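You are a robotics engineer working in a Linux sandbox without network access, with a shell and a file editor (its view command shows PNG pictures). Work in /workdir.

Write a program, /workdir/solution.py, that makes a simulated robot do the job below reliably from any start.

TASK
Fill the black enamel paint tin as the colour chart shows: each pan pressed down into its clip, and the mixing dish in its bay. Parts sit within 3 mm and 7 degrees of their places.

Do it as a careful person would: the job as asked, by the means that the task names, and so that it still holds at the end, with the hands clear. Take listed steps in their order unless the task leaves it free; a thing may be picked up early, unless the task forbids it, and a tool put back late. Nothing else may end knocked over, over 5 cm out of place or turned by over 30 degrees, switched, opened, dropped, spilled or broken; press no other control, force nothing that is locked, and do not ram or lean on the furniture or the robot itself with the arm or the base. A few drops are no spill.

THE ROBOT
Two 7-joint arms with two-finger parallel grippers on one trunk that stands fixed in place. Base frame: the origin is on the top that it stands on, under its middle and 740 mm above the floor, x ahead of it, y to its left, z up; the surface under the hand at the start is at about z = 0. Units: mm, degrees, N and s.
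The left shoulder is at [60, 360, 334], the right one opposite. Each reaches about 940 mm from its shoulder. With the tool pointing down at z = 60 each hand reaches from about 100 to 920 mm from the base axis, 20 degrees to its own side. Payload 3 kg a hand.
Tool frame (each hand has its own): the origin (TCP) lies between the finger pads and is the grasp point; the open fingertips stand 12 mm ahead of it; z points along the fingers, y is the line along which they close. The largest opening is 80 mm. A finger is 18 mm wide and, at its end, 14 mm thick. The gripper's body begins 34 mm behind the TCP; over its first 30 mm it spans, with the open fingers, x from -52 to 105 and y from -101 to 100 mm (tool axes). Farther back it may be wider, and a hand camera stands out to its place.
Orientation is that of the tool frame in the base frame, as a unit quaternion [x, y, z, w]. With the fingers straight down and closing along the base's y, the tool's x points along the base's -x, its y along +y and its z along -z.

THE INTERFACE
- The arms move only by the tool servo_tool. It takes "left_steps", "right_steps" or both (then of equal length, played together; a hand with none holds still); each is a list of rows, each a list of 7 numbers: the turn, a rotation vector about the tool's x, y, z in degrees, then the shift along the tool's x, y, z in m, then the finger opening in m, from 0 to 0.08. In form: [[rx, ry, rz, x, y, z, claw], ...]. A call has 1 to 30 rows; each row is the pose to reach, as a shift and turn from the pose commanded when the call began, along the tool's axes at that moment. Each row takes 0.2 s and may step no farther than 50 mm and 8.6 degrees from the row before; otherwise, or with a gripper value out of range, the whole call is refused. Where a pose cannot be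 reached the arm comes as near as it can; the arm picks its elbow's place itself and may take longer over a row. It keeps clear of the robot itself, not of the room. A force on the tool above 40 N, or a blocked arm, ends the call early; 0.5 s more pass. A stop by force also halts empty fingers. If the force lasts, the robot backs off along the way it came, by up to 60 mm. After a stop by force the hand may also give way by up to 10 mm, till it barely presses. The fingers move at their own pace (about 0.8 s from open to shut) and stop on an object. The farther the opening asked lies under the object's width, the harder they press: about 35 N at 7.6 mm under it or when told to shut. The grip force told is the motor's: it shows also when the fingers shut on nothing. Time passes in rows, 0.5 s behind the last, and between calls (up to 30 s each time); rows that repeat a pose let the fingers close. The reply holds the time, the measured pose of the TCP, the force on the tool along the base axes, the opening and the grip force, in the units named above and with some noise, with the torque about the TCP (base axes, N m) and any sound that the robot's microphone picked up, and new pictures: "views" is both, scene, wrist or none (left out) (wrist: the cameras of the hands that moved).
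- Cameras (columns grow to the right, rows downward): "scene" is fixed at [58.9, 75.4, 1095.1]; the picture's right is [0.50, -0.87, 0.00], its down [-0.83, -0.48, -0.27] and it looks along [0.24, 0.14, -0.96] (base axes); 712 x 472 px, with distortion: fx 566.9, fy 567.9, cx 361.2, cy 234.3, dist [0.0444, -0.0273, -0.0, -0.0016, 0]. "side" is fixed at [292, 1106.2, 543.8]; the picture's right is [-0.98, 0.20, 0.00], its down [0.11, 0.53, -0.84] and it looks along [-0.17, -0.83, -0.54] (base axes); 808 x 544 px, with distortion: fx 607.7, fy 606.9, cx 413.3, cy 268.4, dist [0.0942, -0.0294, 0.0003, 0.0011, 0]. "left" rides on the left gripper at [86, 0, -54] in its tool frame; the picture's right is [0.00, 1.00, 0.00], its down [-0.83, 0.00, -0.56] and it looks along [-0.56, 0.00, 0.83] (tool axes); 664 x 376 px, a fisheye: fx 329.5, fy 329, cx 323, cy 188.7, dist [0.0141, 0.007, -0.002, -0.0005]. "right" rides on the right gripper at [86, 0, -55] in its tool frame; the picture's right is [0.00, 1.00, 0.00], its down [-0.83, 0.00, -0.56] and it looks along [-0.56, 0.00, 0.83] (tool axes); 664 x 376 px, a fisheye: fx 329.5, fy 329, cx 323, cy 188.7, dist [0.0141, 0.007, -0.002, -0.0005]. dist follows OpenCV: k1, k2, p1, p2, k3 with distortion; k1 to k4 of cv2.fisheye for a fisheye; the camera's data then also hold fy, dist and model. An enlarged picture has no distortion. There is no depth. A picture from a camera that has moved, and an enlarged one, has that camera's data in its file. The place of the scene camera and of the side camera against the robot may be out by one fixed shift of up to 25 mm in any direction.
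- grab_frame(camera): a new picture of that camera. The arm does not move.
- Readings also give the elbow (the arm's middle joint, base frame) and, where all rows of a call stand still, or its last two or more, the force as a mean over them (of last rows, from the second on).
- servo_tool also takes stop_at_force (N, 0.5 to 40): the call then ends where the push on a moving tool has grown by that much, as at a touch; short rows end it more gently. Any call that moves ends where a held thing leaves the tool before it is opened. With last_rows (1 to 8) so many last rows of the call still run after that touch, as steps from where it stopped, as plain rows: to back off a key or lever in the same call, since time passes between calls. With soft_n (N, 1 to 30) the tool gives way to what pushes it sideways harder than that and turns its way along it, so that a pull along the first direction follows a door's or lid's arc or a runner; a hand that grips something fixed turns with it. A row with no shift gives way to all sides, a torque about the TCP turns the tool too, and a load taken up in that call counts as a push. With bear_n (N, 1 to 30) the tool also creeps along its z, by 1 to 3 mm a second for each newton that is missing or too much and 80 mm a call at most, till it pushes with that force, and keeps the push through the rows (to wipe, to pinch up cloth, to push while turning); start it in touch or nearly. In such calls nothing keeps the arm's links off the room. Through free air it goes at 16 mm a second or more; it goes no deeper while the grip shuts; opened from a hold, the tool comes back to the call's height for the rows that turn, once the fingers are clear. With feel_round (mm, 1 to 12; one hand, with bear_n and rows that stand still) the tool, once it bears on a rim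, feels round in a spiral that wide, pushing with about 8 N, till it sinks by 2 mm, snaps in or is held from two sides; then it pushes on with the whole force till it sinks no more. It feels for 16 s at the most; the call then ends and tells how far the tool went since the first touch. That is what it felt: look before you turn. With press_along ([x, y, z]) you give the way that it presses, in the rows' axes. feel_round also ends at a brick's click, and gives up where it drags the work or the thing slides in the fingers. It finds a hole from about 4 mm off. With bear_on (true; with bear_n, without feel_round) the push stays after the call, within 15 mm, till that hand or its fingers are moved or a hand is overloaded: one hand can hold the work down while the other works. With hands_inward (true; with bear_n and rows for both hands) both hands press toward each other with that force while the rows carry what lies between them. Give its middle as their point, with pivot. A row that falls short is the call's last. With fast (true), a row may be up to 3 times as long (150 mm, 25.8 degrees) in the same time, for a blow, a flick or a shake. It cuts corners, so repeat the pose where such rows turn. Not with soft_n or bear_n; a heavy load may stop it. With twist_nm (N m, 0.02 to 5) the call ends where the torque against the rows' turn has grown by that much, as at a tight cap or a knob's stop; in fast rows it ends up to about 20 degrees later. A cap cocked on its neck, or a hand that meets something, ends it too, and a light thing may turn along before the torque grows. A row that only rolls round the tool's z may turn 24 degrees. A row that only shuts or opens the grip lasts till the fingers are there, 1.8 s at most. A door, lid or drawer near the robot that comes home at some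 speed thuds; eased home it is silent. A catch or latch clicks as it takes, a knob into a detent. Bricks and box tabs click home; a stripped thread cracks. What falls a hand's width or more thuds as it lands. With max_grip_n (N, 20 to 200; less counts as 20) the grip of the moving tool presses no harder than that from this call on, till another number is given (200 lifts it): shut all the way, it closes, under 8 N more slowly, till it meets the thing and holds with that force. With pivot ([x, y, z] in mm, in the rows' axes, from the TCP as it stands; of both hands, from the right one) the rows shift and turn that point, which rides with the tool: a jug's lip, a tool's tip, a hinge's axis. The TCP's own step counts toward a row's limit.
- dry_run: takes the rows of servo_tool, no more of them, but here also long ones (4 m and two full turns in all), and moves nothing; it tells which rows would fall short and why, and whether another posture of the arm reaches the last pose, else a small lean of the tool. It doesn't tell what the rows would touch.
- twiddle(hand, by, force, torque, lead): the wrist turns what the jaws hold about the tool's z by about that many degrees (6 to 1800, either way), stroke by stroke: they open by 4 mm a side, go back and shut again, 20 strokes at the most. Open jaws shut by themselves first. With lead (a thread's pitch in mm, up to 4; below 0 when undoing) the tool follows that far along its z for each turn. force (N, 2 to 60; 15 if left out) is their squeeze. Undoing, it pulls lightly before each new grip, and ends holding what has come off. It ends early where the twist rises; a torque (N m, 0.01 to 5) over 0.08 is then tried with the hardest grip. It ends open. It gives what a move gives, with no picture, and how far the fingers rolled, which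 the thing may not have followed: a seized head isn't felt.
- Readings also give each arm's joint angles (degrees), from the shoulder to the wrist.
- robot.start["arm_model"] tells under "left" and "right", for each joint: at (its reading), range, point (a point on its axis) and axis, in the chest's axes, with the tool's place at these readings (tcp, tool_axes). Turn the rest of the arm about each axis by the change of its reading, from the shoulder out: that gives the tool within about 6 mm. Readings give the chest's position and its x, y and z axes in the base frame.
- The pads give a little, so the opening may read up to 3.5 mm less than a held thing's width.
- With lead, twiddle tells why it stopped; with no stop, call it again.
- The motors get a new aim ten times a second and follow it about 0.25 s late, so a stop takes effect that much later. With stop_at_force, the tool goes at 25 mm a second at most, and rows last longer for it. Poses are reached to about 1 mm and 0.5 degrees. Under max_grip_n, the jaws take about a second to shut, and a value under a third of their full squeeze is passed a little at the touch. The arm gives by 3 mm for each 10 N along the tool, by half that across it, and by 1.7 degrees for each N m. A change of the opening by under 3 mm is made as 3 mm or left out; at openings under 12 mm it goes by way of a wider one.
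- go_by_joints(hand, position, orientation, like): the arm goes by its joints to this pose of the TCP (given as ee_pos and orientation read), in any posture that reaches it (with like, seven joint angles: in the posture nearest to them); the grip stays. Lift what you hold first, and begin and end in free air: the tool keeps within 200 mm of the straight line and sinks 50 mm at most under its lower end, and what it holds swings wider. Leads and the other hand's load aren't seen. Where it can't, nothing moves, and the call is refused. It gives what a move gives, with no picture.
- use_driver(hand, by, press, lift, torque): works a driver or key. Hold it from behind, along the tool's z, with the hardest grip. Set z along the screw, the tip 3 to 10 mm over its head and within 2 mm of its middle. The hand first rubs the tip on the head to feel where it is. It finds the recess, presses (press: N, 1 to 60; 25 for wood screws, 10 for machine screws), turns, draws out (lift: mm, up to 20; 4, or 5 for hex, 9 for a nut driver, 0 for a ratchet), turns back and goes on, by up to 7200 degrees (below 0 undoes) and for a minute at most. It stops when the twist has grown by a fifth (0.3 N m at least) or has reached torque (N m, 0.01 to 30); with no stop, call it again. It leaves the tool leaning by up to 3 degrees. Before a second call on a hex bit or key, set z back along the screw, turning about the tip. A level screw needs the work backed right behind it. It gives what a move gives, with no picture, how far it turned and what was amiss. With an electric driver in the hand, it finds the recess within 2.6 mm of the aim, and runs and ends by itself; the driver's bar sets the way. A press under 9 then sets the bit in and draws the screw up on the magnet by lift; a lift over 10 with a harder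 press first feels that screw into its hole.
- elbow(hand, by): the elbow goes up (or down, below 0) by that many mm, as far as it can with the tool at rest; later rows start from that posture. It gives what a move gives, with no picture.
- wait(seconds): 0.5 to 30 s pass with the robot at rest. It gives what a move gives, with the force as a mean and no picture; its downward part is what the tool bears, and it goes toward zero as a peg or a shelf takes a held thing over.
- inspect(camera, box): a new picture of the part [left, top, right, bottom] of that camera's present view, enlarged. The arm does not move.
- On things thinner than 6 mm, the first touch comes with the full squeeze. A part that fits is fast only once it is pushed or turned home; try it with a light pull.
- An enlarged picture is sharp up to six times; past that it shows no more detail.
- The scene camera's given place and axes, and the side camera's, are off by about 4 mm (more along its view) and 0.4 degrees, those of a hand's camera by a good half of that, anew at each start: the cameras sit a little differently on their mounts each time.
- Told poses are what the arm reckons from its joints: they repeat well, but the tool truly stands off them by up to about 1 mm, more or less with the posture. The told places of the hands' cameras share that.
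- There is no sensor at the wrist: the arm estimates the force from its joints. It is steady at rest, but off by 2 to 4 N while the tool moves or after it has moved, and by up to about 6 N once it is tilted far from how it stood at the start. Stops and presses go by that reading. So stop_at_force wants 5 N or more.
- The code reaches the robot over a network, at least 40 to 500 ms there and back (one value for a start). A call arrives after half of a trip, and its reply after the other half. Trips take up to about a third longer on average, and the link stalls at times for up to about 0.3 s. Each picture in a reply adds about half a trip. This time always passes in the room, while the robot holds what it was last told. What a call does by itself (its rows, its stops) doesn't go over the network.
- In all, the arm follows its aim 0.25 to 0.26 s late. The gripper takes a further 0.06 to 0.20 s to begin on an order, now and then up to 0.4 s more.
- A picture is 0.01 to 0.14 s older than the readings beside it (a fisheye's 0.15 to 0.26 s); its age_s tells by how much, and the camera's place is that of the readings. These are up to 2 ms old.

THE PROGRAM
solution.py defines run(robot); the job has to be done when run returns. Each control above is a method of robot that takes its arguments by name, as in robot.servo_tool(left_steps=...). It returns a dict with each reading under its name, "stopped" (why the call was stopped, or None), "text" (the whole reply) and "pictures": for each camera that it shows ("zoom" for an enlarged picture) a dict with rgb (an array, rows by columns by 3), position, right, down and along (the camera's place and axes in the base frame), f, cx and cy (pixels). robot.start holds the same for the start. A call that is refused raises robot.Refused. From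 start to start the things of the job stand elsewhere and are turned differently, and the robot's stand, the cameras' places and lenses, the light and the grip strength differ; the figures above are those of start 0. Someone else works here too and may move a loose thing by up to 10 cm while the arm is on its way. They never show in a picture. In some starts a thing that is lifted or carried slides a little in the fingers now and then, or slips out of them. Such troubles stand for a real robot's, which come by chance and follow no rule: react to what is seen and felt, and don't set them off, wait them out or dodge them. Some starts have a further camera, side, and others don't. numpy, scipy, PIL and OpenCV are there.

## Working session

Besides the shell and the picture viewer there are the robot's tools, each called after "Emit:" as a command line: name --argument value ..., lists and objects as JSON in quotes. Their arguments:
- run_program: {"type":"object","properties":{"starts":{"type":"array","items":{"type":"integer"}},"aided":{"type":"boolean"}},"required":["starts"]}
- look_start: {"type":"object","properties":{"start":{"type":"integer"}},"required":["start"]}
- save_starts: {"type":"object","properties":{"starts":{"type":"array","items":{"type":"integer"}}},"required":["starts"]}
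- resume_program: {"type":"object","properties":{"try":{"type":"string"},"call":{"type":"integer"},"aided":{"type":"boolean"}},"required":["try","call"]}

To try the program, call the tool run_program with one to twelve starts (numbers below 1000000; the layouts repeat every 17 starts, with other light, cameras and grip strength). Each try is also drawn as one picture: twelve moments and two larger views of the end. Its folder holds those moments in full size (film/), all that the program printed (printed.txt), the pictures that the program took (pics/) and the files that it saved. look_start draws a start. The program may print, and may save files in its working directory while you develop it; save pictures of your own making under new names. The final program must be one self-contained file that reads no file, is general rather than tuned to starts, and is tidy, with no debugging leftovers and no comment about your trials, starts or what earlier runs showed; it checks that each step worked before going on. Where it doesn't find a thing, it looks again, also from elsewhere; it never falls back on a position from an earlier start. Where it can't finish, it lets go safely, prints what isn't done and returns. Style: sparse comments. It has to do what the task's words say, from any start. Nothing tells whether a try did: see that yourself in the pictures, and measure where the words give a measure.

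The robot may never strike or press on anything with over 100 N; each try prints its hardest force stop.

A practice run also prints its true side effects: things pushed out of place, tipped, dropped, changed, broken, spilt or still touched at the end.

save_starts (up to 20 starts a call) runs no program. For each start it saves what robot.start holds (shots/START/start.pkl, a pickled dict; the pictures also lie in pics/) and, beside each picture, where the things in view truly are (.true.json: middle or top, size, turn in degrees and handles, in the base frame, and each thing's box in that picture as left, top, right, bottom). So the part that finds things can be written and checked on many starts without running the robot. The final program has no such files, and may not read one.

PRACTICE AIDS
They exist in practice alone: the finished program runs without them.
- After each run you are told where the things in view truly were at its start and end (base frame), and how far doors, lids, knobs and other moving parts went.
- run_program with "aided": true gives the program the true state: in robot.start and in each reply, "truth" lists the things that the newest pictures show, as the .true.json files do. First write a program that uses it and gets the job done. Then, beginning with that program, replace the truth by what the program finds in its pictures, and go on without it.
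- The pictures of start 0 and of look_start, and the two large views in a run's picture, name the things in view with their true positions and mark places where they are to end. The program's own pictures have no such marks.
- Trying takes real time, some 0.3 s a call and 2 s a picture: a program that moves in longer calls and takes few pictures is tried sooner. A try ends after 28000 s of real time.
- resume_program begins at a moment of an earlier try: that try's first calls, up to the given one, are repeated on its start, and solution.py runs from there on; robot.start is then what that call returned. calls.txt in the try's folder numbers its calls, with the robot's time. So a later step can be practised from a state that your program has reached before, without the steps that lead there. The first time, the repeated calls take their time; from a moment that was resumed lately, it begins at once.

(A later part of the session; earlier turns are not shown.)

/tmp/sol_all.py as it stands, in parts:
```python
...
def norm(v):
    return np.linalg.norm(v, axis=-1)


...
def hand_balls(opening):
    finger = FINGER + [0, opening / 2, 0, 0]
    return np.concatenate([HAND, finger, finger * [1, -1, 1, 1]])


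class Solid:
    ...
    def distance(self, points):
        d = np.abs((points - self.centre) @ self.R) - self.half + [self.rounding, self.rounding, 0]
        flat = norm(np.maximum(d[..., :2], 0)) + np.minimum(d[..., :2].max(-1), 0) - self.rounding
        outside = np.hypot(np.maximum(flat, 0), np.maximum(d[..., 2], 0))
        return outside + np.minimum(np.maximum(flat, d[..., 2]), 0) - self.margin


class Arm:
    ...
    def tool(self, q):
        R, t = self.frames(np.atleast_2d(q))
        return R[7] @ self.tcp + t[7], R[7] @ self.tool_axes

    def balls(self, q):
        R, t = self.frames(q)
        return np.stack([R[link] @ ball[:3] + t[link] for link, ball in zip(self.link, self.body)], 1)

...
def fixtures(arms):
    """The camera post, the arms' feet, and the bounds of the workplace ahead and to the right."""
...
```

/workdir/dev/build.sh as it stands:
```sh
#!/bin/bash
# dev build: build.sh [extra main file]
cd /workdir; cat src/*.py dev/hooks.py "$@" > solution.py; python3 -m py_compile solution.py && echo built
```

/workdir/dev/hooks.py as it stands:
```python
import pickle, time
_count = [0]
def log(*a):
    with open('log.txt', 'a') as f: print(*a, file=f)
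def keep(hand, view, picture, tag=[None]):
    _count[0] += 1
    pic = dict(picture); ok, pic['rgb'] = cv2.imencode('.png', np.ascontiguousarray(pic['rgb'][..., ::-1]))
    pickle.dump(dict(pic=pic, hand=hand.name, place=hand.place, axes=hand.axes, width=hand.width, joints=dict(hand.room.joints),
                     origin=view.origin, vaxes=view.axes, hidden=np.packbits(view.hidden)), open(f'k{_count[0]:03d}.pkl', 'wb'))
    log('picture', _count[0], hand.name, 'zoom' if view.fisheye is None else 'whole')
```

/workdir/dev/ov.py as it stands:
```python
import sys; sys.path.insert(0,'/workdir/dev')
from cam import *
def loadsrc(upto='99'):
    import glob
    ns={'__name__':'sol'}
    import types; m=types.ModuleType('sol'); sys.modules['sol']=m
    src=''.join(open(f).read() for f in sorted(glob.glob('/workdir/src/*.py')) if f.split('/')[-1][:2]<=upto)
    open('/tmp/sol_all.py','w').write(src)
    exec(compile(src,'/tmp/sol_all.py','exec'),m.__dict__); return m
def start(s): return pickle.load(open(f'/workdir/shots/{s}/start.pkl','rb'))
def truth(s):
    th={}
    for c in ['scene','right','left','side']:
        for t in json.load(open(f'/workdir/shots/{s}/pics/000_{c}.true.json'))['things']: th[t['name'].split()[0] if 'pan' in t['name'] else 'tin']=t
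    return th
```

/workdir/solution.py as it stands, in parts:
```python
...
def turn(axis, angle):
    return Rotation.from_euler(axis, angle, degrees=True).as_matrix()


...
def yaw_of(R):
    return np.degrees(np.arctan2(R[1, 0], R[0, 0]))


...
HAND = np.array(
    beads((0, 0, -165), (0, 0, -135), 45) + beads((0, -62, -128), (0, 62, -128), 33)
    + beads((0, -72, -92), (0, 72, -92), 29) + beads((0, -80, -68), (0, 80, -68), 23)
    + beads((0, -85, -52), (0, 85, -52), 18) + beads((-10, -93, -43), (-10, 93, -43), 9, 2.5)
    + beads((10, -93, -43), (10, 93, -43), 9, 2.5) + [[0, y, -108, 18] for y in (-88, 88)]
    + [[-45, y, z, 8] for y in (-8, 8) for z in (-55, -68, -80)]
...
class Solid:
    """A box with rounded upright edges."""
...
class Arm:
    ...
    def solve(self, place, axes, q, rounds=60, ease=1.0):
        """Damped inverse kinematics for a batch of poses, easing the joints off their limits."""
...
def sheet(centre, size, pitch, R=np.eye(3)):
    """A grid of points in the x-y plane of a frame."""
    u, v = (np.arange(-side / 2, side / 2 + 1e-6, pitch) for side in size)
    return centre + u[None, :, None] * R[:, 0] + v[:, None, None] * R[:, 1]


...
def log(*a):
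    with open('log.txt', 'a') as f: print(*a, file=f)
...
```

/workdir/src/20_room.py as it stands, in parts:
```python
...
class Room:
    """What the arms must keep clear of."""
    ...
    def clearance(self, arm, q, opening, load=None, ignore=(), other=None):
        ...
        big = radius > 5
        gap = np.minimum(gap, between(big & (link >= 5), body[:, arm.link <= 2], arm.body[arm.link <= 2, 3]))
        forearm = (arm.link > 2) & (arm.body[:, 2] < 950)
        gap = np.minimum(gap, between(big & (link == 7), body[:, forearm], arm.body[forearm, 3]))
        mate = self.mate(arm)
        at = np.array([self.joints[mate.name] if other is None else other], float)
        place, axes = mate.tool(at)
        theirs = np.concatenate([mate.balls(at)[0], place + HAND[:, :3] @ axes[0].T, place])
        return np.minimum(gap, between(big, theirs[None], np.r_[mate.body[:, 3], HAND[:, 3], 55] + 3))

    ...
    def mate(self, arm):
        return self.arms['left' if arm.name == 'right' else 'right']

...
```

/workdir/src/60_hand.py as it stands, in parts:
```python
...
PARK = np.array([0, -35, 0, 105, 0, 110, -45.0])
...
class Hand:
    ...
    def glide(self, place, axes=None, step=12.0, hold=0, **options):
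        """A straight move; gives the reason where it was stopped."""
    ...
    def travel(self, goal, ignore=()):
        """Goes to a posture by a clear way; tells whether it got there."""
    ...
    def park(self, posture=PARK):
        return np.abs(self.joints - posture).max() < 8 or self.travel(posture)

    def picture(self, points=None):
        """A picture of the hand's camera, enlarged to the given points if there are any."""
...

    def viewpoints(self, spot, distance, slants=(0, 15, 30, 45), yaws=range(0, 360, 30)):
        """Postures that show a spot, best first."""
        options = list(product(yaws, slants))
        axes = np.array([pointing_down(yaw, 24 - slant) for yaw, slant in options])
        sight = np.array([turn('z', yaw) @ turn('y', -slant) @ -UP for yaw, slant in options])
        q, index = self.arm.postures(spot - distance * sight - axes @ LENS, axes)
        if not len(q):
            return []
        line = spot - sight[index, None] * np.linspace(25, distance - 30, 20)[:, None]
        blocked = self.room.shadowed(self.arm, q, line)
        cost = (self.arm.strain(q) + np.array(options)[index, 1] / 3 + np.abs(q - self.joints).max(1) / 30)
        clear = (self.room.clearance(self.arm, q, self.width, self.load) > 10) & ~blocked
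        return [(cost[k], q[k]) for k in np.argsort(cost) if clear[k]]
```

View /workdir/v/t2.png

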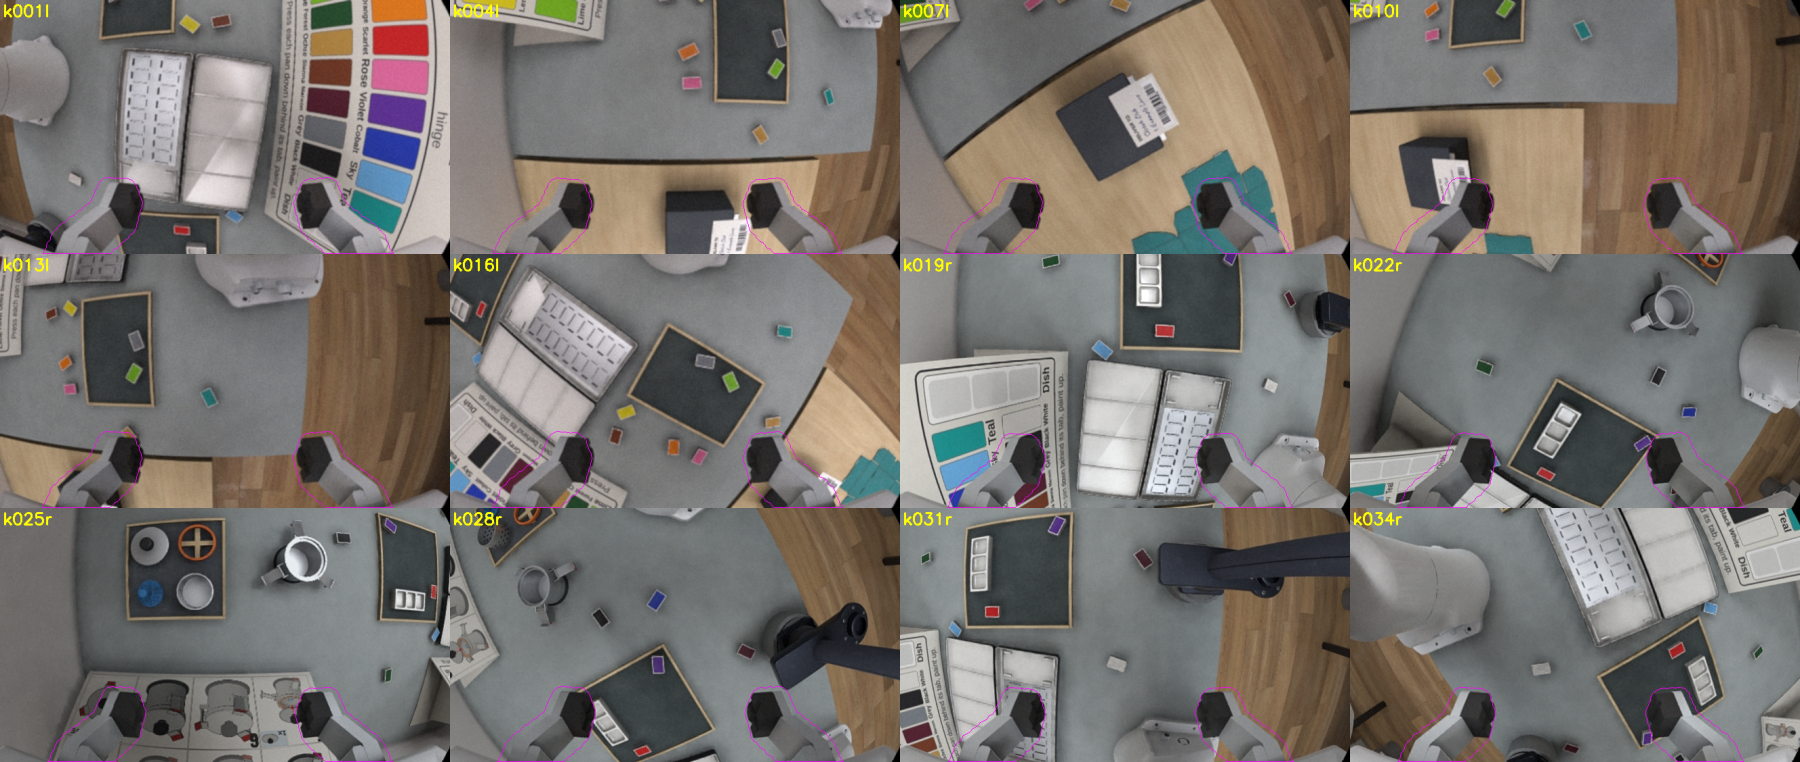

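View /workdir/v/t.png

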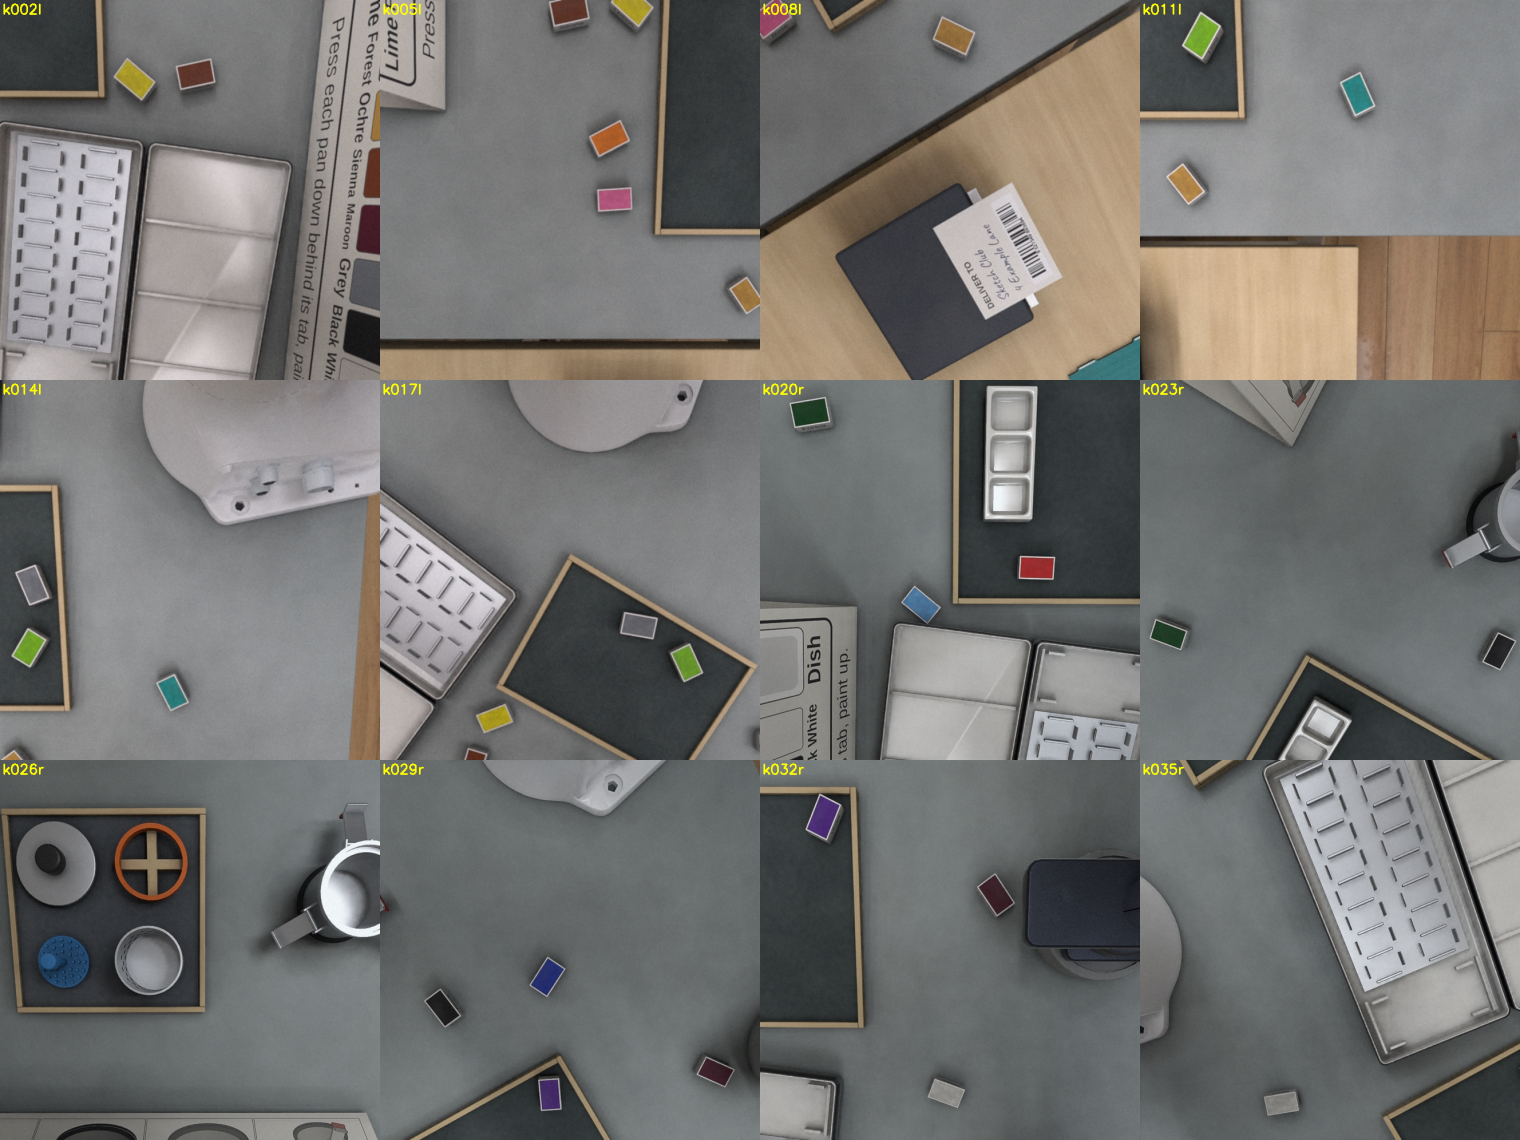

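```bash
cd /workdir && cat > dev/refu.py <<'E'
import sys,re; sys.path.insert(0,'/workdir/dev')
from ov import *
import glob
S=loadsrc('60')
st=start(0)
arms={h:S.Arm(h,st['arm_model'][h],np.array(st['chest position'])) for h in ('left','right')}
fx=S.fixtures(arms.values())
def parts(h,q,w=80):
    a=arms[h]; m=arms['left' if h=='right' else 'right']; q=np.array([q],float)
    p,R=a.tool(q); hb=S.hand_balls(w); H=p+hb[:,:3]@R[0].T; B=a.balls(q)[0]
    def d(A,ra,Bb,rb):
        D=S.norm(A[:,None]-Bb[None])-ra[:,None]-rb; return D.min(),np.unravel_index(D.argmin(),D.shape)
    MB=m.balls(S.PARK[None])[0]; out={}
    out['h-mate'],k=d(H,hb[:,3],MB,m.body[:,3]); out['hb']=hb[k[0],:3].round().tolist()
    out['a-mate']=d(B,a.body[:,3],MB,m.body[:,3])[0]
    out['h-self']=d(H,hb[:,3],B[a.link<=2],a.body[a.link<=2,3])[0]
    out['h-pole']=(fx[3].distance(H)-hb[:,3]).min(); out['a-pole']=(fx[3].distance(B)-a.body[:,3]).min()
    out['h-feet']=min((f.distance(H)-hb[:,3]).min() for f in fx[6:])
    return p[0].round(),{k:(round(v) if not isinstance(v,list) else v) for k,v in out.items()}
for f in sys.argv[1:]:
    for l in open(f):
        if l.startswith('refused'):
            h=l.split()[1]; q=[float(x) for x in re.findall(r'\[(.*?)\]',l)[0].split()]; print('R',*parts(h,q))
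        if l.startswith('hop'):
            h=l.split()[1]; q=[float(x) for x in re.findall(r'\[(.*?)\]',l)[1].split()]; p,o=parts(h,q)
            if min(v for v in o.values() if not isinstance(v,list))<45: print('ok',p,o)
E
python3 dev/refu.py runs/008_start*/log.txt
```

```text
ok [125. 141. 349.] {'h-mate': 22, 'hb': [-10.0, 93.0, -43.0], 'a-mate': 139, 'h-self': 376, 'h-pole': 120, 'a-pole': 99, 'h-feet': 227}
ok [114. 180. 353.] {'h-mate': 34, 'hb': [8.0, 54.0, 8.0], 'a-mate': 154, 'h-self': 371, 'h-pole': 128, 'a-pole': 100, 'h-feet': 220}
R [124. 179. 281.] {'h-mate': 17, 'hb': [92.0, 0.0, -69.0], 'a-mate': 132, 'h-self': 363, 'h-pole': 123, 'a-pole': 101, 'h-feet': 159}
ok [120. 186. 326.] {'h-mate': 35, 'hb': [8.0, 54.0, 8.0], 'a-mate': 156, 'h-self': 365, 'h-pole': 131, 'a-pole': 109, 'h-feet': 195}
R [115. 180. 281.] {'h-mate': 15, 'hb': [92.0, 0.0, -69.0], 'a-mate': 126, 'h-self': 319, 'h-pole': 117, 'a-pole': 95, 'h-feet': 156}
ok [ 68. 156. 321.] {'h-mate': 40, 'hb': [92.0, 0.0, -69.0], 'a-mate': 167, 'h-self': 313, 'h-pole': 66, 'a-pole': 29, 'h-feet': 217}
R [ 65. 153. 289.] {'h-mate': 19, 'hb': [92.0, 0.0, -69.0], 'a-mate': 149, 'h-self': 303, 'h-pole': 60, 'a-pole': 20, 'h-feet': 195}
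ok [152. 189. 385.] {'h-mate': 38, 'hb': [6.0, -54.0, 11.0], 'a-mate': 167, 'h-self': 399, 'h-pole': 128, 'a-pole': 48, 'h-feet': 241}
ok [224. 223. 390.] {'h-mate': 33, 'hb': [10.0, -93.0, -43.0], 'a-mate': 151, 'h-self': 422, 'h-pole': 200, 'a-pole': 85, 'h-feet': 242}
ok [158. 296. 430.] {'h-mate': 40, 'hb': [-8.0, -54.0, 8.0], 'a-mate': 144, 'h-self': 446, 'h-pole': 253, 'a-pole': 132, 'h-feet': 277}
R [ 72. 154. 284.] {'h-mate': 15, 'hb': [92.0, 0.0, -69.0], 'a-mate': 146, 'h-self': 290, 'h-pole': 65, 'a-pole': 64, 'h-feet': 190}
ok [198. 196. 288.] {'h-mate': 10, 'hb': [10.0, -93.0, -43.0], 'a-mate': 129, 'h-self': 407, 'h-pole': 192, 'a-pole': 67, 'h-feet': 168}
ok [125. 141. 349.] {'h-mate': 22, 'hb': [-10.0, 93.0, -43.0], 'a-mate': 139, 'h-self': 376, 'h-pole': 120, 'a-pole': 99, 'h-feet': 227}
ok [114. 180. 353.] {'h-mate': 34, 'hb': [8.0, 54.0, 8.0], 'a-mate': 154, 'h-self': 371, 'h-pole': 128, 'a-pole': 100, 'h-feet': 220}
R [124. 179. 281.] {'h-mate': 17, 'hb': [92.0, 0.0, -69.0], 'a-mate': 132, 'h-self': 363, 'h-pole': 123, 'a-pole': 101, 'h-feet': 159}
ok [121. 185. 325.] {'h-mate': 36, 'hb': [8.0, 54.0, 8.0], 'a-mate': 156, 'h-self': 364, 'h-pole': 131, 'a-pole': 108, 'h-feet': 195}
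R [115. 180. 281.] {'h-mate': 15, 'hb': [92.0, 0.0, -69.0], 'a-mate': 126, 'h-self': 319, 'h-pole': 117, 'a-pole': 95, 'h-feet': 156}
ok [ 68. 156. 321.] {'h-mate': 40, 'hb': [92.0, 0.0, -69.0], 'a-mate': 167, 'h-self': 313, 'h-pole': 66, 'a-pole': 29, 'h-feet': 217}
R [ 65. 153. 289.] {'h-mate': 19, 'hb': [92.0, 0.0, -69.0], 'a-mate': 149, 'h-self': 303, 'h-pole': 60, 'a-pole': 20, 'h-feet': 195}
ok [152. 189. 385.] {'h-mate': 38, 'hb': [6.0, -54.0, 11.0], 'a-mate': 167, 'h-self': 399, 'h-pole': 129, 'a-pole': 48, 'h-feet': 241}
ok [224. 223. 390.] {'h-mate': 33, 'hb': [10.0, -93.0, -43.0], 'a-mate': 151, 'h-self': 422, 'h-pole': 200, 'a-pole': 85, 'h-feet': 242}
ok [158. 296. 430.] {'h-mate': 40, 'hb': [-8.0, -54.0, 8.0], 'a-mate': 144, 'h-self': 446, 'h-pole': 253, 'a-pole': 132, 'h-feet': 277}
R [ 72. 154. 284.] {'h-mate': 15, 'hb': [92.0, 0.0, -69.0], 'a-mate': 146, 'h-self': 290, 'h-pole': 65, 'a-pole': 64, 'h-feet': 190}
ok [198. 196. 288.] {'h-mate': 10, 'hb': [10.0, -93.0, -43.0], 'a-mate': 129, 'h-self': 407, 'h-pole': 192, 'a-pole': 67, 'h-feet': 168}
```

```bash
cd /workdir && python3 - <<'E'
s=open('src/20_room.py').read()
s=s.replace("np.r_[mate.body[:, 3], HAND[:, 3], 55] + 3))","np.r_[mate.body[:, 3], HAND[:, 3], 55] + 16))")
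open('src/20_room.py','w').write(s)
s=open('src/60_hand.py').read()
s=s.replace("def viewpoints(self, spot, distance, slants=(0, 15, 30, 45), yaws=range(0, 360, 30)):","def viewpoints(self, spot, distance, slants=(0, 12, 24, 36), yaws=range(0, 360, 30)):")
open('src/60_hand.py','w').write(s)
E
cat > dev/survey_main.py <<'E'

def run(robot):
    chest = np.array(robot.start['chest position'])
    arms = {name: Arm(name, robot.start['arm_model'][name], chest) for name in ('left', 'right')}
    room = Room(arms)
    hands = {name: Hand(robot, room, name) for name in arms}
    for hand in hands.values():
        hand.asked = 80.0
        hand.glide(np.array([min(hand.place[0], 440), hand.place[1], 370]), step=40)
    room.solids['unseen'] = [Solid((500, 0, 80), (1200, 3000, 160)), Solid((750, 0, 145), (500, 3000, 290))]
    plan = {'right': [(490, 60), (490, -170), (400, -400), (290, -170), (90, -170), (100, 40), (80, 190), (290, 60)],
            'left': [(80, 530), (80, 740), (290, 740), (490, 740), (490, 520), (290, 520), (290, 290), (490, 290)]}
    for name, spots in plan.items():
        hand = hands[name]
        log('park', hands[room.mate(hand.arm).name].park())
        for spot in spots:
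            spot = np.array([*spot, 10.])
            options = sorted([(c + (d - 380) / 30, d, q.tolist()) for d in (380, 440, 500) for c, q in hand.viewpoints(spot, d)])
            for cost, d, q in options[:4]:
                if hand.travel(q):
                    log('spot', spot, round(cost, 1), d, np.round(q))
                    hand.picture()
                    hand.picture(sheet(spot, (320, 320), 160, turn('z', yaw_of(hand.axes))))
                    break
            else:
                log('no view', spot)
    for cost, q in hand.viewpoints(np.array([560, 280, 120.]), 430, (40, 50), (-15, 0, 15))[:4]:
        if hand.travel(q):
            hand.picture()
            break
E
dev/build.sh dev/survey_main.py; cat > dev/fake.py <<'E'
# kinematic stand-in for the robot, to try planning offline
import sys; sys.path.insert(0,'/workdir/dev')
from ov import *
from scipy.spatial.transform import Rotation
class Fake:
    class Refused(Exception): pass
    def __init__(s,S,n):
        s.start=start(n); s.S=S; s.r=dict(s.start); s.r['stopped']=None
        s.arms={h:S.Arm(h,s.start['arm_model'][h],np.array(s.start['chest position'])) for h in ('left','right')}
    def set(s,h,q):
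        p,R=s.arms[h].tool(np.array(q,float)); s.r[h+'_ee_pos']=p[0]; s.r[h+'_orientation']=Rotation.from_matrix(R[0]).as_quat(); s.r[h+'_joint angles']=list(q); return s.r
    def go_by_joints(s,hand,position,orientation,like): return s.set(hand,like)
    def servo_tool(s,**k):
        for h in s.arms:
            if h+'_steps' in k:
                row=np.array(k[h+'_steps'][-1]); R=Rotation.from_quat(s.r[h+'_orientation']).as_matrix()
                q,ok=s.arms[h].solve((s.r[h+'_ee_pos']+R@row[3:6]*1000)[None],(R@Rotation.from_rotvec(row[:3],degrees=True).as_matrix())[None],[s.r[h+'_joint angles']],40,.3); s.set(h,q[0])
        return s.r
    def grab_frame(s,camera): return s.r
    def inspect(s,camera,box): return {'pictures':{'zoom':s.r['pictures'][camera]}}
if __name__=='__main__':
    import types,time; m=types.ModuleType('sol'); sys.modules['sol']=m; exec(open('/workdir/solution.py').read(),m.__dict__)
    m.keep=lambda *a:None; m.log=lambda *a: print(*a) if a[0]!='hop' else None
    t=time.time(); m.run(Fake(m,int(sys.argv[1]))); print(time.time()-t)
E
python3 dev/fake.py 3
```

```text
built
park True
spot [490.  60.  10.] 3.7 440 [29. 18.  5. 89. 20. 84. 59.]
spot [ 490. -170.   10.] 3.4 440 [ 10.   2.   3. 109.  16.  87.  39.]
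spot [ 400. -400.   10.] 1.2 380 [-14. -11.   1. 132.   7.  82.  14.]
spot [ 290. -170.   10.] 1.8 380 [ 36. -17.   0. 138.   3.  82.   6.]
spot [  90. -170.   10.] 2.5 380 [ 72. -38.   0. 156.   5.  86.  11.]
spot [100.  40.  10.] 1.4 380 [ 86.   1.  -0. 119.  -2.  84.  -4.]
spot [ 80. 190.  10.] 4.7 380 [ 69.  -5.   8. 131.  31.  51.  88.]
spot [290.  60.  10.] 2.3 380 [ 40.  -6.   6. 130.  27.  65.  63.]
park True
spot [ 80. 530.  10.] 4.6 380 [-86. -42.   0. 158.   2.  88.   3.]
spot [ 80. 740.  10.] 1.4 380 [-88.  -3.   0. 123.   1.  84.   2.]
spot [290. 740.  10.] 1.0 380 [-59.   8.   0. 110.   0.  86.   1.]
spot [490. 740.  10.] 4.0 440 [-46.  32.   1.  66.   6. 105.  15.]
spot [490. 520.  10.] 3.3 440 [-23.   8.   0. 100.   3.  95.   7.]
spot [290. 520.  10.] 1.5 380 [-33. -20.  -0. 141.  -1.  83.  -3.]
spot [290. 290.  10.] 1.9 380 [ 10. -28.   1. 148.   5.  84.   9.]
spot [490. 290.  10.] 3.7 440 [ 15.   3.  -1. 107.  -6.  93. -15.]
8.23159408569336
```

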